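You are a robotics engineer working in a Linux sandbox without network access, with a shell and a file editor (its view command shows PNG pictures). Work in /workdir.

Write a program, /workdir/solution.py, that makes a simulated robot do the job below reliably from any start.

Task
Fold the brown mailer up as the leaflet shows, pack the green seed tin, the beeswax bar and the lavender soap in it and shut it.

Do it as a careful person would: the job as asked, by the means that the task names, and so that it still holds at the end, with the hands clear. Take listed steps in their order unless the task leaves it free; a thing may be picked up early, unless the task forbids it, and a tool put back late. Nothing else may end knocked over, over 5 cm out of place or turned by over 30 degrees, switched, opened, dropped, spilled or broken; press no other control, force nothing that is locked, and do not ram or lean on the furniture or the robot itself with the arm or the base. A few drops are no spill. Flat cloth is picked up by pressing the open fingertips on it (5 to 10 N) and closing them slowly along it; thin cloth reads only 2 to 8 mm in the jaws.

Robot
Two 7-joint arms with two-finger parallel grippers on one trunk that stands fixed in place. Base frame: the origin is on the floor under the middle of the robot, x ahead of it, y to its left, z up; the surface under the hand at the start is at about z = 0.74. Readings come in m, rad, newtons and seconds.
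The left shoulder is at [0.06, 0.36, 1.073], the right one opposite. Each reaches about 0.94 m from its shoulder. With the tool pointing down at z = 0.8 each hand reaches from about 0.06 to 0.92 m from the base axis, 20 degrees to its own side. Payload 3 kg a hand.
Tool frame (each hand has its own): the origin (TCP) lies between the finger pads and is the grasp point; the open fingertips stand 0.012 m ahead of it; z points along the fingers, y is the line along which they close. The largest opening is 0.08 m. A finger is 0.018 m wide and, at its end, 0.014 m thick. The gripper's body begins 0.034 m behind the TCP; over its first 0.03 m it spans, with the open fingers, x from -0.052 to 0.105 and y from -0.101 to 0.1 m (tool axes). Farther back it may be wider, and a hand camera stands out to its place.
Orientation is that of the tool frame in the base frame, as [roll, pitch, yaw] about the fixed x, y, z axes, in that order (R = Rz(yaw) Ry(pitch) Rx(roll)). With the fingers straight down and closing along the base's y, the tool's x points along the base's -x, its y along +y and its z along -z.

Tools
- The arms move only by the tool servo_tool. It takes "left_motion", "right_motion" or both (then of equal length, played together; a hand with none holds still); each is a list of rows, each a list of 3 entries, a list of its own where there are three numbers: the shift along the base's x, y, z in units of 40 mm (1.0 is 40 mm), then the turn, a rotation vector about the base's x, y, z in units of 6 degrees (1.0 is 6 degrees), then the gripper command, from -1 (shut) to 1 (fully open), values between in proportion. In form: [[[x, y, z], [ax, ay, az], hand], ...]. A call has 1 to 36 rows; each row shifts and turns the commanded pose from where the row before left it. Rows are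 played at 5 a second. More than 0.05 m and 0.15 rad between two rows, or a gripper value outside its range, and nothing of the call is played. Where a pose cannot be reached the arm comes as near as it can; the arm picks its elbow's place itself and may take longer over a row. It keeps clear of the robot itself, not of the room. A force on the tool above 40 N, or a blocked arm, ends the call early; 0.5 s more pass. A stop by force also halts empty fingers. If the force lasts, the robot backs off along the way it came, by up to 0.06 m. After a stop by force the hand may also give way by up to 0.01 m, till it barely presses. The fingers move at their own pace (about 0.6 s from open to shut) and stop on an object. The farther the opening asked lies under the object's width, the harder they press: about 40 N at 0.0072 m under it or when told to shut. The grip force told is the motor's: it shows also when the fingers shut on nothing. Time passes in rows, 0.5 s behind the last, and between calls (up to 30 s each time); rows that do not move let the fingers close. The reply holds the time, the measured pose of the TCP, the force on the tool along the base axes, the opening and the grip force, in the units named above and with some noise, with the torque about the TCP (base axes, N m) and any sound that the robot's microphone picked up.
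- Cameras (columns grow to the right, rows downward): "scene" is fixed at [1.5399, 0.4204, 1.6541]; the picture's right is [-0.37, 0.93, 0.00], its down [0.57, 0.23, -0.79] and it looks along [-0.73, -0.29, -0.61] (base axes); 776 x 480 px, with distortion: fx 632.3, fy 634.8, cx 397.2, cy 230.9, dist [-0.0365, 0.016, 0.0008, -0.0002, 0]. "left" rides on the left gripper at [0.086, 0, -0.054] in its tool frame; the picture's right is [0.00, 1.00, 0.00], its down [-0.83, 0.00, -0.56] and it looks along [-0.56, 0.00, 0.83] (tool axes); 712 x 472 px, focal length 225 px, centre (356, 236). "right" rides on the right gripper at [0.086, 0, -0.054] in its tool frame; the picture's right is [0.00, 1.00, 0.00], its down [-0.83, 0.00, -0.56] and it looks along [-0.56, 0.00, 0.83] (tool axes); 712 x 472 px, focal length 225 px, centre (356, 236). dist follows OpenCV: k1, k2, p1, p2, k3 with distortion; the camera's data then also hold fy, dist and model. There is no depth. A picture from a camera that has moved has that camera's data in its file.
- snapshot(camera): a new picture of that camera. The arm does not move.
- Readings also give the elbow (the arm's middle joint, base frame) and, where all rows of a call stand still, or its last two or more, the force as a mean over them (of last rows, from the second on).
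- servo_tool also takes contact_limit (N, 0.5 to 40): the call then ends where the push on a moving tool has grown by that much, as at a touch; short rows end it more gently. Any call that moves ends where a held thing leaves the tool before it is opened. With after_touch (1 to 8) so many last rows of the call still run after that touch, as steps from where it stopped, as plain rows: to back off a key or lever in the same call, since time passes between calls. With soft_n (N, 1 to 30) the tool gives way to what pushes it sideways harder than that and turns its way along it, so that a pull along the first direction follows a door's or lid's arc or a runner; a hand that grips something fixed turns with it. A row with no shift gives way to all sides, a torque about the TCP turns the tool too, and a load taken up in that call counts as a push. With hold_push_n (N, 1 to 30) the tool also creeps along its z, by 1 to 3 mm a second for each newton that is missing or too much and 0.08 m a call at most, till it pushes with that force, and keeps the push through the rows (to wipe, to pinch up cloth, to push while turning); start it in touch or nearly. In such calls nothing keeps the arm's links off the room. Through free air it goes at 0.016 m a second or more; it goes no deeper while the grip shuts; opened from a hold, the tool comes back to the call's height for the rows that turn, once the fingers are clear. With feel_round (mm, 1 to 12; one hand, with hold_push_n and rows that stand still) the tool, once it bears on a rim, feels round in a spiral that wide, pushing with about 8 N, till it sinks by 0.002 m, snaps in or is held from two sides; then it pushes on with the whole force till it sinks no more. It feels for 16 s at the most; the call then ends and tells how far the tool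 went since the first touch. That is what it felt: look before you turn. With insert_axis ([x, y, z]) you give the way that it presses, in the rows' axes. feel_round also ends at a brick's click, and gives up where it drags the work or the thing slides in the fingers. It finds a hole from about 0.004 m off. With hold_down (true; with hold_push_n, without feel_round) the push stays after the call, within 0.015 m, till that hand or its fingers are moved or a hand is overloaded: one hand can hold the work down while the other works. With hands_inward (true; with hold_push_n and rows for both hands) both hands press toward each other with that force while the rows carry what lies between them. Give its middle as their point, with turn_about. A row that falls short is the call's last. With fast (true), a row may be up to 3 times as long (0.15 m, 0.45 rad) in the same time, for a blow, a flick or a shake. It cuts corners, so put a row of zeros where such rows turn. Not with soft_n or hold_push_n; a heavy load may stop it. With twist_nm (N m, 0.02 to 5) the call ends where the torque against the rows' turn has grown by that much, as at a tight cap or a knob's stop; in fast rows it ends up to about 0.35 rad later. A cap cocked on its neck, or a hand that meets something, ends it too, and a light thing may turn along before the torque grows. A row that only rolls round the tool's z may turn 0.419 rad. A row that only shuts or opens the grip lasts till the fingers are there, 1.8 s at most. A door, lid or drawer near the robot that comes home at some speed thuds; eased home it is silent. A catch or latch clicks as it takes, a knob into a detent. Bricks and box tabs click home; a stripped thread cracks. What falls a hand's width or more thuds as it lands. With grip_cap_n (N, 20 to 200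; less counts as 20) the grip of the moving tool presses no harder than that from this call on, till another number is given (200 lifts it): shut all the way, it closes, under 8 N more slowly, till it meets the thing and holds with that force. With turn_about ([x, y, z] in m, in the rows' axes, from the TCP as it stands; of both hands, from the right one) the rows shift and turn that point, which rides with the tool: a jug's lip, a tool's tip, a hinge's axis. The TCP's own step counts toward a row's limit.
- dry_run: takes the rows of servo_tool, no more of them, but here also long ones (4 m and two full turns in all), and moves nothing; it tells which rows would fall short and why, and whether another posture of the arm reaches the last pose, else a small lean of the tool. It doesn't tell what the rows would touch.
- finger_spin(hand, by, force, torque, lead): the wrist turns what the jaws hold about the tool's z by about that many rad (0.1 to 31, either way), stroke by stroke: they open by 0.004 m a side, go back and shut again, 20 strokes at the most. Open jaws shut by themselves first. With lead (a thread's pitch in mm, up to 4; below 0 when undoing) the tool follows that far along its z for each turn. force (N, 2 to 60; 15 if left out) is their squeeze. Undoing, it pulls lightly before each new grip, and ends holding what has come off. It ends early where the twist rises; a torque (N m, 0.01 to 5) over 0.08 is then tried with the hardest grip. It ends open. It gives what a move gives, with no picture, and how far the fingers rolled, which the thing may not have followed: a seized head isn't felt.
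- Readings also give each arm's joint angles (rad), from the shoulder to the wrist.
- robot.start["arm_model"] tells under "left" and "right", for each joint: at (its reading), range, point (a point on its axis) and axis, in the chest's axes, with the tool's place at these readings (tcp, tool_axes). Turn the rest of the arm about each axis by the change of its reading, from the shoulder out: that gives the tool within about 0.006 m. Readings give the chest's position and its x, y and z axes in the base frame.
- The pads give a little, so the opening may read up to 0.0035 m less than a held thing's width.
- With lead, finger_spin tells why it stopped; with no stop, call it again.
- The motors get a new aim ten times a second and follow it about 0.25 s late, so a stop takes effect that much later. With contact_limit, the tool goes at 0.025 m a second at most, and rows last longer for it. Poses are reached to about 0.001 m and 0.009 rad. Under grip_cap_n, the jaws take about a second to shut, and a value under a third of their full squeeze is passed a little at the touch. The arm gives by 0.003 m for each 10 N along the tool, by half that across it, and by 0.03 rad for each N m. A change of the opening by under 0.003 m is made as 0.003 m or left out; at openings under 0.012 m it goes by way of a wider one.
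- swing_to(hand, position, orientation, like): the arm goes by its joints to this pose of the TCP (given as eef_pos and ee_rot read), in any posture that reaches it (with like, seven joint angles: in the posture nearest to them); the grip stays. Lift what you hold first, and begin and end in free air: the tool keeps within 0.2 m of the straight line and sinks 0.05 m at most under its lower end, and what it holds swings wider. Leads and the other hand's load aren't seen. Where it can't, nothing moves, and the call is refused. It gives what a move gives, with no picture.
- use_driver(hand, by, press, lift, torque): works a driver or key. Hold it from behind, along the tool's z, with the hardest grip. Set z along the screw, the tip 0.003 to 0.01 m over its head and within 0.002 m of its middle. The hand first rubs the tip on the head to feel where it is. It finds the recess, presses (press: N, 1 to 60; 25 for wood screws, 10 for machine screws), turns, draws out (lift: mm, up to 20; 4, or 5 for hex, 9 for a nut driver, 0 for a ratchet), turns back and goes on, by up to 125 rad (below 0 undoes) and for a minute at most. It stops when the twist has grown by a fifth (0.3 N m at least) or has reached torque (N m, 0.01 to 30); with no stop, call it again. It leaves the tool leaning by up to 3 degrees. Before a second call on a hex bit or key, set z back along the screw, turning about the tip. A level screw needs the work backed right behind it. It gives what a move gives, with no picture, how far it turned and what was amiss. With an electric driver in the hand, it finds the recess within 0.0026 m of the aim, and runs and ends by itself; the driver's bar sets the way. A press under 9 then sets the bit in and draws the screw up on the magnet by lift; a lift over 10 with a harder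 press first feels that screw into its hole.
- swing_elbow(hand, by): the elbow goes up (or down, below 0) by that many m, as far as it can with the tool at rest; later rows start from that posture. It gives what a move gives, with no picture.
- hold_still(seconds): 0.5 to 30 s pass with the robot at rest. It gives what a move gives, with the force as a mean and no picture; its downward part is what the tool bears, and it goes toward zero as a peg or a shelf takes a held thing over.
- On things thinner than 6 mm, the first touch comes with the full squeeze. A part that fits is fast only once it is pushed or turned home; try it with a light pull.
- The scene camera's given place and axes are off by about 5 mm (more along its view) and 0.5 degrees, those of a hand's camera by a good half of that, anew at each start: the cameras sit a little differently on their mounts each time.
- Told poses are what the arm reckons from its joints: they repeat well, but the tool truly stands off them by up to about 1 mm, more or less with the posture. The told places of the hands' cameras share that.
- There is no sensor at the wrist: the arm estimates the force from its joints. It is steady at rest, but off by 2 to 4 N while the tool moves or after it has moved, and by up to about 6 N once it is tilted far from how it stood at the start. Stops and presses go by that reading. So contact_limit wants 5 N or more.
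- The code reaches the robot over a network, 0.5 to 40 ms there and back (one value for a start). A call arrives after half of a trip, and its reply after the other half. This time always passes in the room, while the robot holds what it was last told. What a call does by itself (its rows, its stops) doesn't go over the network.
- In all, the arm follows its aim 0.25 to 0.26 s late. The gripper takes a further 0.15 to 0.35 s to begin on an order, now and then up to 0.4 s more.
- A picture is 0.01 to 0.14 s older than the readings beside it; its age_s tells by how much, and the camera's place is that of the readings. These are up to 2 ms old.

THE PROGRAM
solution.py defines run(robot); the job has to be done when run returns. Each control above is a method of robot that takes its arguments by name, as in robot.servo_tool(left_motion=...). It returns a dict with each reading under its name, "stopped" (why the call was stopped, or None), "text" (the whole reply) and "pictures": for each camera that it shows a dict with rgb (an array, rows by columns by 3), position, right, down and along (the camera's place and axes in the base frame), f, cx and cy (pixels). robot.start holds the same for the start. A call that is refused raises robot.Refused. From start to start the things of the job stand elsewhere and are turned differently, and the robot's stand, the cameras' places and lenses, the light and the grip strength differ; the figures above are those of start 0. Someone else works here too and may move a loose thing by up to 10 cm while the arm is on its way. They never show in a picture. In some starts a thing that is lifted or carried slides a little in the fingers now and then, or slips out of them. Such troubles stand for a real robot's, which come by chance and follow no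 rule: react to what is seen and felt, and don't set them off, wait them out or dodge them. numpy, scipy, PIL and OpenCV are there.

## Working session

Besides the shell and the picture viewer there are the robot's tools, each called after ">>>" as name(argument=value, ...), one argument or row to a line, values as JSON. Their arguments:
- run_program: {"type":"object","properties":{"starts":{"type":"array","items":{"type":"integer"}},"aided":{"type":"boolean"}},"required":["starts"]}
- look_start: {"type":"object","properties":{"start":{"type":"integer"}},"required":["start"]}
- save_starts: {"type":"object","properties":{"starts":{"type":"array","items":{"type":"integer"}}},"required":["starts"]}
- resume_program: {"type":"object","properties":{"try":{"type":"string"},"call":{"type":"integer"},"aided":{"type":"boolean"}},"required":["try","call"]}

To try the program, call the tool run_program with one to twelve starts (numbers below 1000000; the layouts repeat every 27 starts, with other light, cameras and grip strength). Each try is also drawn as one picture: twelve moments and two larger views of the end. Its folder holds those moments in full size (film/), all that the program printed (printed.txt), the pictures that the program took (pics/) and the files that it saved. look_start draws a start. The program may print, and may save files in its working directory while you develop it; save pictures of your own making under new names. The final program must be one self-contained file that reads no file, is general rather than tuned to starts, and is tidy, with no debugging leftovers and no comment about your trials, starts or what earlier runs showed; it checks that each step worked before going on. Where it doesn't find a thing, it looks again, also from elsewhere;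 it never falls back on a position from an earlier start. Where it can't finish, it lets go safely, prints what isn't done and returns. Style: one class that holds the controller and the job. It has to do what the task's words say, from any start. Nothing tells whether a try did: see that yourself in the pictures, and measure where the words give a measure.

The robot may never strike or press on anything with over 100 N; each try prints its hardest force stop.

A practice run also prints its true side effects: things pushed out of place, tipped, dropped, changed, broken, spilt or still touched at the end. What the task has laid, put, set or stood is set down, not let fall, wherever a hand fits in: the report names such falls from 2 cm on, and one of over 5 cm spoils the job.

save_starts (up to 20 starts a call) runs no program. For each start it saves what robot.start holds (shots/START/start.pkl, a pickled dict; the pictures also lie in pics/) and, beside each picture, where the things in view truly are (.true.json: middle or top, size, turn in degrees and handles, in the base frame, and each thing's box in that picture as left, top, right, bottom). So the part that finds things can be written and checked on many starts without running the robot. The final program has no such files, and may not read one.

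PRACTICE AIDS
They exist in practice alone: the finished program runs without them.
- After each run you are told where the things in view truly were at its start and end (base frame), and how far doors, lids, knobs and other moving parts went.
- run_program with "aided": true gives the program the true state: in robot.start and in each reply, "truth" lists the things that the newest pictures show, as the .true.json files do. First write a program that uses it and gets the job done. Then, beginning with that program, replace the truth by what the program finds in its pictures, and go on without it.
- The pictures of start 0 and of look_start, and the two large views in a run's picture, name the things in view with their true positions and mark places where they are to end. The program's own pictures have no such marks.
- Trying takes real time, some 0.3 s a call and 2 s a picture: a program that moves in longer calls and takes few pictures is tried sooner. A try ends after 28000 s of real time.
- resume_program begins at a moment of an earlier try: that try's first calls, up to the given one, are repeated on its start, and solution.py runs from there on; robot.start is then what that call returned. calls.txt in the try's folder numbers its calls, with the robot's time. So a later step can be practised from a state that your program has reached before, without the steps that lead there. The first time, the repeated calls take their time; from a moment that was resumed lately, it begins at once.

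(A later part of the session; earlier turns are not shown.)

```bash
cd /workdir; sed -n 1,420p solution.py
```

```text
"""Fold a roll-end mailer from its flat blank, pack three goods in it and shut it.

Lengths are in mm and angles in degrees. World points use the base's x and y, with z counted from the
table. Mailer points lie about the middle of its floor: x along the creases of the front and back
walls, y toward the lid. A pose is the place of the fingertips, the tool's axes and, if given, the
opening of the jaws.
"""
import contextlib
import itertools
import re
from functools import partial

import cv2
import numpy as np
from scipy.linalg import block_diag
from scipy.optimize import least_squares
from scipy.spatial.transform import Rotation

HANDS = ("left", "right")
OTHER = {"left": "right", "right": "left"}
SIDE = {"left": 1, "right": -1}
TABLE = 740.0
TIP = 12.6
UP = np.array([0.0, 0.0, 1.0])

# The arms: modified Denavit-Hartenberg rows, the sense of each reading, and where they stand.
LINKS = ((0, 0, 0), (0, 0, -90), (0, 316, 90), (82.5, 0, 90), (-82.5, 384, -90), (0, 0, 90), (88, 0, 90))
SENSE = {"left": np.array([-1, 1, -1, -1, -1, -1, -1]), "right": np.array([1, 1, 1, -1, 1, -1, 1])}
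SHOULDER = {"left": np.array([60, 360, 1073 - TABLE]), "right": np.array([60, -360, 1073 - TABLE])}
WRIST = 207 + TIP
STIFFNESS = 2.6  # newtons for each mm by which a hand is held off its aim
ARM = 17  # of an arm's spheres, so many cover its links and the rest its hand

# The leaflet's width, depth and height, and the height reckoned for anything else in the way.
LEAFLET = (420, 153, 265)
CLUTTER = 130

# The goods' length, width and height; which chroma differs from the table's, by how much, and from what height up.
GOODS = {
    "green seed tin": ((61, 43, 17), 0, -0.24, 10),
    "lavender soap": ((62, 40, 18), 1, -0.27, 0),
    "beeswax bar": ((66, 34, 17), 1, 0.27, 0),
}
ROUNDING = 3  # the radius of their edges

# In the order of packing: the side of the mailer, and the x at which each is let go and comes to rest.
PLACES = {"green seed tin": (1, 30, 46), "beeswax bar": (-1, -33, -50.5), "lavender soap": (0, -4.5, -4.5)}

# The point about which the flat blank needs least room to turn.
PIVOT = np.array([0.0, 37.0, 3.0])

# Outlines that have to stay clear: of the finished box, with the side flaps out, and with all flaps out.
BOX = [(x, y, z) for x in (-96, 0, 96) for y, z in ((-55, 0), (55, 0), (125, 200))]
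FLAPS = BOX + [(x, y, 0) for x in (-217, -150, 150, 217) for y in (-50, 0, 50)]
BLANK = FLAPS + [(x, y, 0) for x in (-135, -70, 0, 70, 135) for y in (-109, 120, 190, 260)]

# The orthophoto of the table: its cell size and the world place of every cell.
CELL = 4.0
GRID = np.stack(np.meshgrid(np.arange(100, 1150, CELL), np.arange(-650, 850, CELL), indexing="ij"), -1)
PLANE = np.dstack([GRID, np.zeros(GRID.shape[:2])])


def sin(degrees):
    return np.sin(np.radians(degrees))


def cos(degrees):
    return np.cos(np.radians(degrees))


def wrap(degrees):
    return (degrees + 180) % 360 - 180


def bearing(vector):
    return np.degrees(np.arctan2(vector[1], vector[0]))


def turn(x=0.0, y=0.0, z=0.0):
    """The matrix of a rotation vector."""
    return cv2.Rodrigues(np.radians([x, y, z], dtype=float))[0]


def turn_between(start, end):
    """The rotation vector that takes one set of axes to another."""
    return Rotation.from_matrix(end @ start.T).as_rotvec(degrees=True)


def down(camera, lean_y=0.0, lean_x=0.0):
    """Tool axes with the fingers down, the camera toward a bearing and the wrist leaning to +y and +x."""
    c, s = cos(camera), sin(camera)
    return turn(y=lean_x) @ turn(x=-lean_y) @ np.array([[c, s, 0], [s, -c, 0], [0, 0, -1.0]])


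def raised(pose, height):
    return (pose[0] + height * UP, *pose[1:])


def sides_of(outline):
    """The sides of a convex outline: start, way along, way out and length."""
    corners = np.c_[outline, np.zeros(len(outline))]
    for start, end in zip(corners, np.roll(corners, -1, 0)):
        length = np.linalg.norm(end - start)
        out = np.cross(end - start, UP) / length
        yield start, (end - start) / length, out * np.sign(out @ (start - corners.mean(0))), length


def rim_of(outline):
    """Points along both faces of a panel's rim, points a millimetre farther along, and points just beside the rim."""
    rim = []
    for (start, along, out, length), face in itertools.product(sides_of(outline), (0, 3)):
        count = int(length / 18) + 1
        for point in start + np.outer(np.arange(count) + 0.5, along) * length / count:
            rim.append((point + face * UP, point + face * UP + along, point + np.clip(face, 0.1, 2.9) * UP + 0.8 * out))
    return np.swapaxes(rim, 0, 1)


def cut_panels():
    """The blank's panels, parents first: name -> (parent, point on the crease, way out of it, outline)."""
    def across(half):
        return half + [(-x, y) for x, y in half[::-1]]

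    def along(half):
        return half + [(x, -y) for x, y in half[::-1]]

    panels = {
        "floor": (None, None, None, across([(93.3, -51.5), (93.3, 51.5)])),
        "front": ("floor", (0, -51.5), (0, -1), across([(90, -51.5), (90, -108.7)])),
        "back": ("floor", (0, 51.5), (0, 1), across([(90, 51.5), (90, 109.5)])),
        "lid": ("back", (0, 109.5), (0, 1), across([(82, 109.5), (82, 209.1)])),
        "tuck": ("lid", (0, 209.1), (0, 1), across([(81, 209.1), (81, 235), (74, 252), (58, 260.5)])),
    }
    ear = [(90, 54.2), (133, 54.2), (137, 58.2), (137, 90.8), (112, 104.9), (90, 106.5)]
    wing = [(82, 112.5), (90, 114), (98, 117), (106, 123), (114, 131), (123, 143), (130.5, 155), (130.5, 187), (82, 202)]
    for side in (1, -1):
        for name, parent, outline in (
                ("front ear", "front", [(x, -y) for x, y in ear]),
                ("back ear", "back", ear),
                ("outer", "floor", along([(93.3, 52.7), (151.3, 52.7)])),
                ("top", ("outer", side), along([(151.3, 48.5), (158.2, 48.5)])),
                ("inner", ("top", side), along([(158.2, 48.5), (214.6, 45.6)])),
                ("wing", "lid", wing)):
            outline = [(side * x, y) for x, y in outline]
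            panels[name, side] = (parent, (outline[0][0], 0), (side, 0), outline)
    return panels


PANELS = cut_panels()
CREASES = list(PANELS)[1:]
RIMS = {name: rim_of(panel[3]) for name, panel in PANELS.items()}
BOUNDS = {name: np.array([(*out[:2], out @ start) for start, _, out, _ in sides_of(panel[3])]) for name, panel in PANELS.items()}


class MailerJob:
    def __init__(self, robot):
        self.robot = robot
        self.reply = robot.start
        self.limits = np.array(robot.start["arm_model"]["left"]["range"]).T
        self.aim = {hand: self.pose(hand) for hand in HANDS}
        self.gap = {hand: self.opening(hand) for hand in HANDS}
        self.mounts = {camera: np.zeros(6) for camera in ("scene",) + HANDS}
        self.wood = {camera: np.zeros(3) for camera in self.mounts}
        self.state = np.zeros(3 + len(CREASES))
        self.goods = {}
        self.stowed = set()
        self.locked = set()
        self.balked = set()
        self.clicks = 0
        self.held = self.pressing = self.latest = self.work_place = self.certainty = None
        self.leaflet = self.support = self.bare = self.siding = None
        self.clutter = np.full(GRID.shape[:2], np.inf)

    # ------------------------------------------------------------------ readings

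    def heed(self, reply):
        """Count the clicks that the robot has heard, and keep the readings of a reply that has any."""
        self.clicks += bool(re.search("heard:.*click", reply["text"]))
        if "left_eef_pos" in reply:
            self.reply = reply
        return reply

    def pose(self, hand):
        axes = Rotation.from_euler("xyz", self.reply[hand + "_ee_rot"]).as_matrix()
        return np.array(self.reply[hand + "_eef_pos"]) * 1000 - TABLE * UP + TIP * axes[:, 2], axes

    def joints(self, hand):
        return np.array(self.reply[hand + "_joint angles"])

    def opening(self, hand):
        return self.reply[hand + "_finger_gap"] * 1000

    @property
    def centre(self):
        return np.array([*self.state[:2], 0.0])

    @property
    def yaw(self):
        return self.state[2]

    def angle(self, crease):
        return self.state[3 + CREASES.index(crease)]

    def expect(self, angles):
        for crease, angle in angles.items():
            self.state[3 + CREASES.index(crease)] = angle

    def world(self, pose):
        """A pose given about the mailer, in the world."""
        spin = turn(z=self.yaw)
        return (self.centre + spin @ pose[0], spin @ pose[1], *pose[2:])

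    def local(self, point):
        return (point - self.centre) @ turn(z=self.yaw)

    def footprint(self, *place):
        """The cells that the flat blank covers, as it lies or at another place and turn."""
        return self.stencil([panel[3] for panel in PANELS.values()], *place or (self.centre, self.yaw))

    def folded(self):
        """For each panel, the turn and shift that take it from the flat blank to its place in the world."""
        places = {"floor": (turn(z=self.yaw), self.centre)}
        for crease, angle in zip(CREASES, self.state[3:]):
            parent, point, way, _ = PANELS[crease]
            spin, shift = places[parent]
            fold, point = turn(way[1] * angle, -way[0] * angle), np.array([*point, 1.5])
            places[crease] = spin @ fold, shift + spin @ (point - fold @ point)
        return places

    def rims(self):
        return np.hstack([RIMS[name] @ spin.T + shift for name, (spin, shift) in self.folded().items()])

    def card_points(self):
        """World points along the rims of all panels."""
        return np.vstack([RIMS[name][0, RIMS[name][0, :, 2] > 0] @ spin.T + shift for name, (spin, shift) in self.folded().items()])

    # ------------------------------------------------------------------ the arms' shape

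    @staticmethod
    def chain(hand, joints):
        """The frames of the seven links and of the fingertips."""
        frame = np.eye(4)
        frame[:3, 3] = SHOULDER[hand]
        frames = []
        for (a, d, twist), angle in zip(LINKS, SENSE[hand] * joints + (0, 0, 0, 0, 0, np.pi, 0)):
            c, s, ct, st = np.cos(angle), np.sin(angle), 1 - abs(twist) / 90, twist / 90
            frame = frame @ [[c, -s, 0, a], [s * ct, c * ct, -st, -st * d], [s * st, c * st, ct, ct * d], [0, 0, 0, 1]]
            frames.append(frame)
        return np.array(frames + [frame @ [[-1, 0, 0, 0], [0, -1, 0, 0], [0, 0, 1, WRIST], [0, 0, 0, 1]]])

    @staticmethod
    def hand_spheres(gap=0.0):
        """Spheres (x, y, z, radius) about the fingertips that cover fingers, gripper, camera and wrist."""
        body = [(0, y, z, 22) for y in np.linspace(-80, 80, 7) for z in (-68, -100)]
        fingers = [(0, side * (gap / 2 + radius * 0.85), z, radius)
                   for side in (-1, 1) for z, radius in ((-8, 8), (-21, 10), (-36, 13))]
        camera = [(95, 0, -80, 21), (60, 0, -98, 12), (-42, -8, -62, 11), (-42, 8, -62, 11), (-42, 0, -82, 13)]
        return np.array(body + fingers + camera + [(0, 0, z, 45) for z in (-150, -190, -230, -265)])

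    def hand_at(self, tip, axes, gap=0.0):
        balls = self.hand_spheres(gap)
        return np.c_[tip + balls[:, :3] @ axes.T, balls[:, 3]]

    def spheres(self, hand, joints, gap=0.0):
        """World spheres that cover a whole arm; the left arm is the right one's mirror image."""
        side = 1 if hand == "right" else -1
        frames = self.chain(hand, joints)
        links = {
            2: [(0, 0, z, 62) for z in (-220, -165, -110, -50)],
            3: [(0, 0, z, 62) for z in (-60, 0, 60)],
            4: [(0, 0, z, 60) for z in (-310, -260, -210)] + [(0, side * 78, z, 35) for z in (-200, -150, -100, -50)]
               + [(0, side * 75, 0, 52)],
            5: [(0, 0, 0, 52), (45, 20, 0, 52)],
            7: self.hand_spheres(gap),
        }
        return np.vstack([np.c_[np.array(balls)[:, :3] @ frames[link, :3, :3].T + frames[link, :3, 3], np.array(balls)[:, 3]]
                          for link, balls in links.items()])

    def solve(self, hand, pose, joints, rounds=40):
        """Joints that reach a pose by least steps, as the robot's own controller takes them, and the miss."""
        for _ in range(rounds):
            frames = self.chain(hand, joints)
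            tip = frames[7, :3, 3]
            error = np.r_[pose[0] - tip, 3.5 * turn_between(frames[7, :3, :3], pose[1])]
            miss = np.linalg.norm(error)
            if miss < 0.5:
                break
            axes = frames[:7, :3, 2] * SENSE[hand][:, None]
            rates = np.c_[np.cross(axes, tip - frames[:7, :3, 3]), 200 * axes].T
            step = rates.T @ np.linalg.solve(rates @ rates.T + 100 * np.eye(6), error * min(1, 80 / miss))
            joints = np.clip(joints + step, *self.limits)
        return joints, miss

    @staticmethod
    def spare_reach(hand, tips, axes):
        """How much farther from the shoulder the wrist could be with the fingertips at these places."""
        wrist = tips - WRIST * axes[:, 2] - SHOULDER[hand]
        along = wrist @ axes[:, 2]
        across = np.linalg.norm(wrist - along[..., None] * axes[:, 2], axis=-1)
        return 719 - np.hypot(along, across - 88)

    def room(self, points, but=()):
        """How far world points are from the leaflet, the clutter and the loose goods."""
        room = np.maximum(self.at(self.clutter, points), points[..., 2] - CLUTTER)
        if self.leaflet:
            width, depth, height = LEAFLET
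            x, y, z = np.moveaxis((points - self.leaflet[0]) @ turn(z=self.leaflet[1]), -1, 0)
            face = (z * depth - y * height) / np.hypot(depth, height)
            room = np.minimum(room, np.max([np.abs(x) - width / 2, face, z - height, y - depth - 50], 0))
        for name, (centre, yaw) in self.goods.items():
            if name not in (*but, self.held):
                beyond = np.abs((points - centre) @ turn(z=yaw)) - np.multiply(GOODS[name][0], (0.5, 0.5, 1))
                room = np.minimum(room, np.linalg.norm(beyond.clip(0), axis=-1))
        return room

    def hand_room(self, tips, axes, gap=0.0, but=()):
        """The room round a hand with its fingertips at each of these places."""
        balls = self.hand_spheres(gap)
        return (self.room(np.asarray(tips)[..., None, :] + balls[:, :3] @ axes.T, but) - balls[:, 3]).min(-1)

    @staticmethod
    def apart(these, those):
        """For each of these spheres, its distance from the nearest of those."""
        return (np.linalg.norm(these[:, None, :3] - those[:, :3], axis=2) - those[:, 3]).min(1) - these[:, 3]

    def fixtures(self, hand):
        """Spheres over both shoulders' columns, the other shoulder and the mailer."""
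        columns = [(*SHOULDER[side][:2], z, 70) for side in HANDS for z in (20, 100, 180)] + [(*SHOULDER[OTHER[hand]], 90)]
        card = self.card_points()
        return np.vstack([columns, np.c_[card, np.full(len(card), 4)]])

    def surroundings(self, hand):
        other = OTHER[hand]
        return np.vstack([self.spheres(other, self.joints(other), self.gap[other]), self.fixtures(hand)])

    def clearance(self, balls, around):
        """How far an arm, beyond its shoulder, is from anything else, and its forearm from folding onto it."""
        others = np.minimum(self.apart(balls, around), np.minimum(self.room(balls[:, :3]), balls[:, 2]) - balls[:, 3])
        return min(others[2:].min(), 2 * (self.apart(balls[10:15], balls[:3]).min() - 48))

    @staticmethod
    def narrow(room):
        return max(0, 50 - room) ** 2 / 10

    def follow(self, hand, joints, way, around):
        """What it costs to servo through poses from these joints, and the arm's spheres at each of them."""
        path, misses = [], []
        for pose in way:
            joints, miss = self.solve(hand, pose, joints, 15)
            path.append(joints)
            misses.append(miss)
        path, shapes = np.array(path), np.array([self.spheres(hand, joints, self.gap[hand]) for joints in path])
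        cramped = max(0, 28 - 100 * np.abs(path[:, None] - self.limits).min())
        inward, stretch = max(0, -path[:, 2].min()), max(0, 1.05 - path[:, 3].min())
        room = min(self.clearance(balls[:ARM], around) for balls in shapes)
        return 30 * max(misses) + cramped ** 2 / 8 + 80 * inward ** 2 + 500 * stretch ** 2 + self.narrow(room), shapes

    def postures(self, hand, way, around):
        """Postures in which to begin a way, the plainest first: cost, joints and the spheres along the way."""
        heading = np.radians(bearing(way[0][0] - SHOULDER[hand])) * SENSE[hand][0]
        middle = self.limits[:, 6].mean()
        for wrist, swivel in itertools.product((0, 2, -2), (0, 0.7, -0.7, 1.4)):
            seed = np.array([heading - 0.8 * swivel, 0.3 + 0.4 * abs(swivel), swivel, 1.9, wrist, 0.9, 0])
            seed[6] = np.radians(bearing(way[0][1][:, 0] @ self.chain(hand, seed)[7, :3, :3])) * SENSE[hand][6]
            seed[6] = np.clip((seed[6] - middle + np.pi) % (2 * np.pi) - np.pi + middle, *self.limits[:, 6])
            joints, _ = self.solve(hand, way[0], seed)
            cost, shapes = self.follow(hand, joints, way, around)
            cost += 8 * abs(swivel) + 3 * abs(wrist) + np.abs(joints - self.joints(hand)).max()
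            yield cost, joints, shapes

    def effort(self, hand, way):
        """The cost of a way in its best posture, with the other arm out of the way."""
        return min(option[0] for option in self.postures(hand, way, self.fixtures(hand)))

    def posture(self, hand, way, partner=()):
        """The cost and the joints of the best posture for a way that leaves room for the other hand's coming one."""
        other = OTHER[hand]
        partners = list(self.postures(other, partner, self.fixtures(other))) if partner else []
        options = []
        for cost, joints, mine in self.postures(hand, way, self.fixtures(hand) if partner else self.surroundings(hand)):
            cost += min([more + self.narrow(min(self.apart(np.vstack(these[:, :ARM]), np.vstack(those)).min()
                                                for these, those in ((mine, theirs), (theirs, mine))))
                         for more, _, theirs in partners], default=0)
            options.append((cost, joints))
            if cost < 8:
                break
        return min(options, key=lambda option: option[0])

    # ------------------------------------------------------------------ moving

    def move(self, left=(), right=(), step=30.0, sweep=7.0, retries=2, **options):
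        """Servo through world poses, both hands in time. Returns why the robot stopped early, if it did."""
        ways = {hand: way for hand, way in zip(HANDS, (left, right)) if len(way)}
        rows, heading = {hand: [] for hand in ways}, []
        for index in range(max(map(len, ways.values()))):
            legs = {}
            for hand, way in ways.items():
                (was, were), (tip, axes, *gap) = self.aim[hand], way[min(index, len(way) - 1)]
                legs[hand] = tip - was - TIP * (axes - were)[:, 2], turn_between(were, axes)
                self.aim[hand], self.gap[hand] = (np.array(tip, float), axes), gap[0] if gap else self.gap[hand]
            size = max(max(np.linalg.norm(shift) / step, np.linalg.norm(spin) / sweep) for shift, spin in legs.values())
            count = int(size + 0.999) or 1
            heading += [index] * count
            for hand, (shift, spin) in legs.items():
                jaws = min(self.gap[hand] / 40 - 1, 1)
                rows[hand] += [[(shift / count / 40).tolist(), (spin / count / 6).tolist(), jaws]] * count
        for first in range(0, len(heading), 36):
            self.heed(self.robot.servo_tool(**{hand + "_motion": rows[hand][first:first + 36] for hand in rows}, **options))
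            stop, aims = self.reply["stopped"], dict(self.aim)
            if not stop and "out of reach" in self.reply["text"]:
                self.aim.update({hand: self.pose(hand) for hand in ways})
                if max(np.linalg.norm(self.aim[hand][0] - aims[hand][0]) for hand in ways) > 6:
                    raise ValueError("a pose is out of reach")
                break
            if not stop:
                continue
            touched = "as much as was asked" in stop or "left the tool" in stop
            self.aim.update({hand: self.pose(hand) for hand in (ways if touched else HANDS)})
            if touched:
                return stop
            # A jolt on a hand that only keeps the card in place is no reason to give the move up.
```

```bash
cd /workdir; sed -n 420,800p solution.py
```

```text
            # A jolt on a hand that only keeps the card in place is no reason to give the move up.
            anchors = [hand for hand in HANDS if hand == self.pressing or hand not in ways and aims[hand][0][2] < 60]
            snagged = re.search(r"row (\d+) \((\w+) hand\)", stop)
            if not snagged or snagged[2] not in anchors or not retries:
                raise RuntimeError(stop)
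            if snagged[2] not in ways:
                self.go(snagged[2], aims[snagged[2]], step=4, retries=0)
            index = heading[min(first + int(snagged[1]), len(heading)) - 1]
            return self.move(left[index:] or left[-1:], right[index:] or right[-1:], step, sweep, retries - 1, **options)
        for hand in ways:
            if np.linalg.norm(self.pose(hand)[0] - self.aim[hand][0]) > 16:
                raise RuntimeError(f"the {hand} hand is held back")
        return None

    def go(self, hand, *way, **options):
        return self.move(**{hand: way}, **options)

    def work(self, hand, *way, **options):
        """Servo through poses given about the mailer."""
        return self.go(hand, *map(self.world, way), **options)

    def shift(self, hand, by=(0, 0, 0), back=0.0, **options):
        """Move a hand by a world vector and back along its fingers."""
        tip, axes = self.aim[hand]
        return self.go(hand, (tip + by - back * axes[:, 2], axes), **options)

    def rise(self, hand, height):
        """Go straight up, or as far up as the arm can."""
            return self.shift(hand, height * UP, step=18)

    def grip(self, hand, gap, force=200):
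        self.go(hand, (*self.aim[hand], gap), grip_cap_n=force)

    def wait(self, seconds):
        if self.heed(self.robot.hold_still(seconds=seconds))["stopped"]:
            raise RuntimeError(self.reply["stopped"])

    def press(self, hand, force, axes=None):
        """Press the fingertips straight down on flat card, by aiming so far under it that the arm gives."""
        tip, were = self.aim[hand]
        self.pressing = hand
        for _ in range(2):
            level = min(self.pose(hand)[0][2], 5.5)
            self.go(hand, (np.array([*tip[:2], level - force / STIFFNESS]), were if axes is None else axes), step=4, sweep=3)
        if self.pose(hand)[0][2] > 10:
            raise RuntimeError(f"the {hand} hand is not pressing on flat card")

    def lift_off(self, height):
        """Raise the hand that presses on the card."""
        tip, axes = self.aim[self.pressing]
        self.go(self.pressing, (np.array([*tip[:2], 10]), axes), (np.array([*tip[:2], 10 + height]), axes), step=12)
        self.pressing = None

    def let_go(self, hand, gap=30, back=50):
        """Open and draw back; shutting the jaws there tells whether the card has clung to a finger."""
        tip, axes = self.aim[hand]
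        for _ in range(4):
            self.grip(hand, gap)
            self.go(hand, *[(tip - distance * axes[:, 2], axes) for distance in (4, 10, 18, 28, back)], step=16)
            self.grip(hand, 0, 20)
            if self.opening(hand) < 1.2:
                return
            self.go(hand, (tip, axes), step=8, contact_limit=8)
        raise RuntimeError(f"the card clings to the {hand} hand")

    def routes(self, hand, way, partner=()):
        """Free swings to the first of these world poses, in the posture that suits them all: both ends, and the joints."""
        around = self.surroundings(hand)
        goal = self.posture(hand, way, partner)[1]

        def room_at(joints):
            return self.clearance(self.spheres(hand, joints, self.gap[hand]), around)

        def climb(pose, joints, height):
            path, strain, rise = [joints], 0, max(0, height - pose[0][2])
            for _ in range(int(rise / 20)):
                joints, miss = self.solve(hand, raised(pose, 20), joints)
                if miss > 1:
                    break
                strain = max(strain, np.abs(joints - path[-1]).max() - 0.14)
                pose = raised(pose, 20)
                path.append(joints)
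            return pose[:2], path[-1], path[:0:-2], strain

        least, others = min(0, room_at(self.joints(hand))), []
        for heights in ((0, 0), (150, 0), (150, 150), (260, 0), (0, 260), (260, 260), (350, 350), (450, 450)):
            ends, (start, end), climbs, strains = zip(*map(climb, (self.aim[hand], way[0]), (self.joints(hand), goal), heights))
            swing = np.linspace(start, end, 14)[1:-1]
            room = min(map(room_at, itertools.chain(swing, *climbs)))
            tips, line = np.array([self.chain(hand, joints)[7, :3, 3] for joints in swing]), np.linspace(ends[0][0], ends[1][0], 20)
            if tips[:, 2].min() < line[:, 2].min() - 35 or np.linalg.norm(tips[:, None] - line, axis=2).min(1).max() > 180:
                room = min(room, line[:, 2].min() - 50 - LEAFLET[2])  # the robot will find a way of its own
            if room >= 25 and not any(strains):
                yield ends, end
            elif room >= least:
                others.append((100 * sum(strains) - min(room, 25), ends, end))
        yield from (route[1:] for route in sorted(others, key=lambda route: route[0]))

    def travel(self, hand, *way, partner=(), yielding=False):
        """Swing to the first of these world poses. Where no way is free, the arm unfolds, or the other one yields if it is idle."""
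        for (start, (tip, axes)), joints in self.routes(hand, way, partner):
            self.latest = hand
            try:
                if np.linalg.norm(start[0] - self.aim[hand][0]) > 1:
                    self.go(hand, start, step=40)
                position = ((tip - TIP * axes[:, 2] + TABLE * UP) / 1000).tolist()
                orientation = Rotation.from_matrix(axes).as_euler("xyz").tolist()
                self.heed(self.robot.swing_to(hand=hand, position=position, orientation=orientation, like=joints.tolist()))
            except (ValueError, self.robot.Refused):
                continue
            if self.reply["stopped"]:
                raise RuntimeError(self.reply["stopped"])
            self.aim[hand] = self.pose(hand)
            if np.linalg.norm(tip - way[0][0]) > 1 or way[0][2:] not in ((), (self.gap[hand],)):
                self.go(hand, way[0], step=40)
            return
        other, outward = OTHER[hand], (self.aim[hand][0] - SHOULDER[hand]) * (1, 1, 0)
        if np.linalg.norm(outward) < 320:
            self.shift(hand, outward * (360 / np.linalg.norm(outward) - 1))
        elif yielding or self.aim[other][0][2] < 200:
            raise RuntimeError(f"no free way for the {hand} hand")
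        else:
            self.travel(other, (np.array([420, 480 * SIDE[other], 400]), down(110 * SIDE[other])), yielding=True)
            yielding = True
        self.travel(hand, *way, partner=partner, yielding=yielding)

    def come(self, hand, *way, partner=()):
        """Travel to the first of these poses about the mailer."""
        self.travel(hand, *map(self.world, way), partner=[self.world(pose) for pose in partner])

    def make_way(self, hand, *places):
        """Take the other hand well out of the way of this one's work, which may lead to these places."""
        other = OTHER[hand]
        self.park(other, least=max([350, *(SIDE[other] * place[1] + 230 for place in places)]))

    def park(self, *hands, least=-np.inf):
        """Take hands up and aside, with their cameras on the mailer."""
        for hand in sorted(hands, key=lambda hand: (self.aim[hand][0][2] > 300, -self.aim[hand][0][2])):
            side = SIDE[hand]
            y = side * max(side * self.centre[1] + 200, least)
            tip, axes = np.array([np.clip(self.centre[0] - 60, 440, 520), y, 315]), down(110 * side, 18 * side)
            if np.linalg.norm(tip - self.aim[hand][0]) > 40 or np.linalg.norm(turn_between(self.aim[hand][1], axes)) > 10:
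                self.travel(hand, (tip, axes))

    # ------------------------------------------------------------------ pictures

    def view(self, camera, picture):
        """A picture as two log chromas and log brightness, with its camera; the arms are blanked out."""
        light = np.log(cv2.GaussianBlur(picture["rgb"].astype(np.float32), (0, 0), 0.6) + 6)
        red, green, blue = cv2.split(light)
        view = {
            "camera": camera,
            "tone": cv2.merge([red - green, green - blue, green]),
            "place": np.array(picture["position"]) * 1000 - TABLE * UP,
            "axes": np.array([picture["right"], picture["down"], picture["along"]], float),
            "focal": np.array([picture["f"], picture.get("fy", picture["f"])]),
            "centre": np.array([picture["cx"], picture["cy"]]) - 0.5,
            "dist": picture.get("dist", (0, 0, 0, 0, 0)),
        }
        place, axes = self.eye(view)
        arms = np.zeros(green.shape, np.uint8)
        ring = np.c_[cos(np.arange(0, 360, 30)), sin(np.arange(0, 360, 30))]
        for *middle, radius in np.vstack([self.spheres(hand, self.joints(hand), self.opening(hand)) for hand in HANDS]):
            ray, radius = middle - place, radius + 4
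            depth = np.linalg.norm(ray)
            if ray @ axes[2] > radius:
                across = np.linalg.svd(ray[None])[2][1:] * radius / np.sqrt(1 - (radius / depth) ** 2)
                cv2.fillConvexPoly(arms, np.int32(self.project(view, middle + ring @ across)), 1)
        view["tone"][arms > 0] = np.nan
        return view

    def snap(self, *cameras):
        return [self.view(camera, self.heed(self.robot.snapshot(camera=camera))["pictures"][camera]) for camera in cameras]

    def eye(self, view):
        """Where the camera of a view truly stands and how it is turned, by its calibrated mount."""
        mount = self.mounts[view["camera"]]
        return view["place"] + mount[:3] @ view["axes"], turn(*mount[3:]) @ view["axes"]

    def project(self, view, points):
        place, axes = self.eye(view)
        local = (points - place) @ axes.T
        x, y = np.moveaxis(local[..., :2] / np.maximum(local[..., 2:], 1e-3), -1, 0).clip(-3, 3)
        k1, k2, p1, p2, k3 = view["dist"]
        r = x * x + y * y
        radial = 1 + r * (k1 + r * (k2 + r * k3))
        bent = [x * radial + 2 * p1 * x * y + p2 * (r + 2 * x * x), y * radial + 2 * p2 * x * y + p1 * (r + 2 * y * y)]
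        return np.stack(bent, -1) * view["focal"] + view["centre"]

    def scale(self, view, points):
        """Pixels per mm at world points."""
        place, axes = self.eye(view)
        return view["focal"][0] / np.maximum((points - place) @ axes[2], 20)[..., None]

    @staticmethod
    def sample(view, pixels):
        """The tones at a two-dimensional array of pixels; NaN outside the picture."""
        return cv2.remap(view["tone"], pixels.astype(np.float32), None, cv2.INTER_LINEAR, borderValue=(np.nan,) * 3)

    def plan_view(self, view, height=0.0):
        """The view laid flat on the level plane at this height."""
        return self.sample(view, self.project(view, PLANE + height * UP))

    @staticmethod
    def stencil(shapes, centre, yaw, shape=GRID.shape[:2], origin=GRID[0, 0]):
        """The cells that these outlines cover when they lie at centre, turned by yaw."""
        mask = np.zeros(shape, np.uint8)
        for outline in shapes:
            cells = (np.array(outline, float) @ turn(z=yaw)[:2, :2].T + centre[:2] - origin) / CELL
            cv2.fillPoly(mask, [np.round(cells[:, ::-1] * 16).astype(np.int32)], 1, shift=4)
        return mask > 0

    @staticmethod
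    def distance_to(mask):
        return cv2.distanceTransform((~mask).astype(np.uint8), cv2.DIST_L2, 5).clip(0, 1000) * CELL

    @staticmethod
    def solid(mask):
        """A mask without its specks and threads."""
        return cv2.morphologyEx(np.uint8(mask), cv2.MORPH_OPEN, np.ones((7, 7), np.uint8))

    @staticmethod
    def at(field, points):
        """The values of an orthophoto map at world points."""
        cells = np.round((points[..., :2] - GRID[0, 0]) / CELL).astype(int).clip(0, np.array(field.shape[:2]) - 1)
        return field[cells[..., 0], cells[..., 1]]

    @staticmethod
    def oblong(length, width, y=0.0):
        return [(sx * length / 2, y + sy * width / 2) for sx, sy in ((1, 1), (-1, 1), (-1, -1), (1, -1))]

    def match(self, layers, yaws, allowed):
        """The best place and turn of a pattern. Each layer is a map with the outlines it should fill and avoid."""
        reach = max(np.abs(outline).max() for _, inside, _ in layers for outline in inside) * 1.42
        half = int(reach / CELL)
        frame = dict(shape=(2 * half + 1,) * 2, origin=-half * CELL)
        best = (-np.inf, None, None)
        for yaw in yaws:
            score = 0
            for field, inside, without in layers:
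                kernel = self.stencil(inside, np.zeros(2), yaw, **frame) & ~self.stencil(without, np.zeros(2), yaw, **frame)
                score += cv2.filter2D(np.float32(field), -1, np.float32(kernel / kernel.sum()), borderType=cv2.BORDER_CONSTANT)
            cell = np.unravel_index(np.where(allowed, score, -9).argmax(), score.shape)
            if score[cell] / len(layers) > best[0]:
                best = (score[cell] / len(layers), np.append(GRID[cell], 0.0), yaw)
        return best

    # ------------------------------------------------------------------ the table and what stands on it

    def find_blank(self, views):
        """Search the whole table for the flat blank, which is lighter and yellower than the wood."""
        middle = np.linalg.norm(GRID - (600, 80), axis=2) < 350
        card, told = np.zeros((2, *GRID.shape[:2]))
        for view in views:
            tone = self.plan_view(view)
            brown = np.linalg.norm(tone[..., :2] - (0.2, 0.27), axis=2) < 0.17
            if (brown & middle).sum() > 1000:
                tan = (tone[..., 1] - tone[..., 0]) / 0.2 + tone[..., 2] / 0.8
                card += np.where(brown, (2 * (tan - np.percentile(tan[brown & middle], 30)) - 0.5).clip(0, 1), 0)
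                told += np.where(brown, 1, 0.2 * np.isfinite(tan))
        card /= np.maximum(told, 0.2)
        outlines = [panel[3] for panel in PANELS.values()]
        grown = [np.add(outline, shift) for outline in outlines for shift in self.oblong(36, 36)]
        score, centre, yaw = self.match([(card, outlines, []), (1 - card, grown, outlines)], range(-180, 180, 3),
                                        np.linalg.norm(GRID, axis=2) < 1000)
        if score < 0.62:
            return False
        self.state[:3] = *centre[:2], yaw
        return True

    def map_table(self, views):
        """Find the table top, the leaflet and whatever else stands on it."""
        blank = self.distance_to(self.footprint())
        around = (blank > 10) & (blank < 70)
        tones = [self.plan_view(view) for view in views]
        for camera in self.wood:
            seen = np.vstack([tone[around] for view, tone in zip(views, tones) if view["camera"] == camera])
            self.wood[camera] = np.nanmedian(seen, 0) if np.isfinite(seen).any() else self.wood[camera]
        tones = np.array([cv2.GaussianBlur(tone, (3, 3), 0) - self.wood[view["camera"]] for view, tone in zip(views, tones)])
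        wood = (np.abs(tones[..., :2]).max(-1) < 0.09) & (np.abs(tones[..., 2] + 0.15) < 0.65)
        self.bare = self.share(wood, tones)
        clear, top = (self.solid((wood.sum(0) >= 2) & (self.bare > least) | (blank < 8)) for least in (0.4, 0.7))
        parts = cv2.connectedComponents(top)[1]
        top = (parts == self.at(parts, self.centre)) & (blank > 10)
        broad = np.outer(*[counts > 0.2 * counts.max() for counts in (top.sum(1), top.sum(0))])
        cells = np.argwhere(top & broad)[:, ::-1].astype(np.int32)
        table = cv2.fillConvexPoly(np.zeros(top.shape, np.uint8), cv2.convexHull(cells), 1) > 0
        self.support = self.distance_to(~table)
        self.find_leaflet(views, (blank < 350) & table)
        return table & (clear == 0)

    def map_clutter(self, covered):
        """Whatever covers the table is clutter, unless it is one of the goods or the leaflet hides it."""
        width = LEAFLET[0] / 2
        for name, (centre, yaw) in self.goods.items():
            covered &= ~self.stencil([self.oblong(*np.add(GOODS[name][0][:2], 44))], centre, yaw)
        if self.leaflet:
            hidden = [(-width - 20, -25), (width + 20, -25), (width + 500, 400), (-width - 500, 400)]
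            covered &= ~self.stencil([hidden], *self.leaflet)
        self.clutter = self.distance_to(self.solid(covered & (self.support > 12)) > 0)

    def find_leaflet(self, views, allowed):
        """Match the leaflet's white border along its foot, sides and top; it leans away from its foot."""
        def white(height):
            tones = np.array([self.plan_view(view, height) - self.wood[view["camera"]] for view in views])
            return self.share(self.pale(tones), tones)

        width, depth, height = LEAFLET
        foot, waist, head = white(6), white(height / 3), white(height - 10)
        inner, outer = ([self.oblong(width + more, 10, depth / 3)] for more in (-20, 40))
        sheet = [self.oblong(width, 10, depth / 3)]
        layers = [(foot, [self.oblong(width, 8, 5)], []), (1 - foot, [self.oblong(width, 12, -10)], []),
                  (self.bare, [self.oblong(width, 12, -12)], []), (head, [self.oblong(width, 8, depth - 8)], []),
                  (waist, sheet, inner), (1 - waist, outer, [self.oblong(width + 8, 14, depth / 3)])]
        score, centre, yaw = self.match(layers, range(-180, 180, 2), allowed)
        self.leaflet = (centre, yaw) if score > 0.55 else None

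    @staticmethod
    def share(test, tones):
        """Of the views that show each cell, the share in which it passes a test."""
        return test.sum(0) / np.maximum(np.isfinite(tones[..., 0]).sum(0), 1)

    @staticmethod
    def pale(tones):
        return (tones[..., 0] + tones[..., 1] < -0.22) & (tones[..., 2] > 0.15)

    @staticmethod
    def coloured(tones, name):
        """Where tones, taken against the table's, have the colour of one of the goods."""
        _, chroma, least, _ = GOODS[name]
        strength = tones[..., chroma] / least
        return (strength > 1) & (np.abs(tones[..., 1 - chroma]) < 0.15 + 0.12 * strength) & (tones[..., 2] > -1.2)

    def find_good(self, name, views, allowed):
        """Search these views for one of the goods: its colour, in its shape, amid table or card."""
        length, width, height = GOODS[name][0]
        tones = np.array([self.plan_view(view, height) - self.wood[view["camera"]] for view in views])
        whole = self.oblong(length, width)
        band = [self.oblong(26, width + 4)] if name == "beeswax bar" else []
        layers = [(self.share(self.coloured(tones, name), tones), [whole], band)] * 2
        layers += [(self.share(np.abs(tones[..., :2]).max(-1) < 0.13, tones),
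                    [self.oblong(length + 44, width + 44)], [self.oblong(length + 20, width + 20)])]
        if band:
            layers += [(self.share(self.pale(tones), tones), [self.oblong(18, width - 8)], [])]
        score, centre, yaw = self.match(layers, range(0, 180, 6), allowed)
        return (centre, yaw) if score > 0.55 else None

    def fit_good(self, name, views, centre, yaw):
        """Fit the outline of one of the goods, a block with rounded edges, to its colour; None where it is not there."""
        (length, width, height), *_, foot = GOODS[name]
        corners = np.array([(*corner, z) for corner in self.oblong(length - 2 * ROUNDING, width - 2 * ROUNDING)
                            for z in (foot + ROUNDING, height - ROUNDING)])
        ways = np.array([cos(np.arange(0, 360, 15)), sin(np.arange(0, 360, 15))])
        seen = []
        for view in views:
            body, near = (self.project(view, (corners * grown) @ turn(z=yaw).T + centre) for grown in (1, (1.6, 1.9, 1)))
            shape = view["tone"].shape[:2]
            if near.min() < -20 or (near.max(0) > np.add(shape[::-1], 20)).any():
                continue
            body, near = (cv2.fillConvexPoly(np.zeros(shape, np.uint8), cv2.convexHull(np.int32(hull)), 1) for hull in (body, near))
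            tinted = near & self.coloured(view["tone"] - self.wood[view["camera"]], name)
            blobs = cv2.connectedComponents(cv2.medianBlur(tinted, 3))[1]
            mask = (blobs > 0) & (np.bincount(blobs.ravel(), body.ravel()) > 0.02 * body.sum())[blobs]
            if mask.sum() > 0.09 * near.sum():
                seen.append((view, (np.argwhere(mask)[:, ::-1] @ ways).max(0)))
        if not seen:
            return None

        def misses(place):
            body = corners @ turn(z=place[2]).T + (*place[:2], centre[2])
            return np.concatenate([(self.project(view, body) @ ways + ROUNDING * self.scale(view, body)).max(0) - extent
                                   for view, extent in seen])

        fits = [least_squares(misses, (*centre[:2], yaw + by), loss="soft_l1") for by in (0, -60, 60)]
        fit = min(fits, key=lambda fit: fit.cost * (1 if fit is fits[0] else 1.5))
        return np.array([*fit.x[:2], centre[2]]), fit.x[2]

    # ------------------------------------------------------------------ following the mailer

    def in_sight(self, view, points):
```

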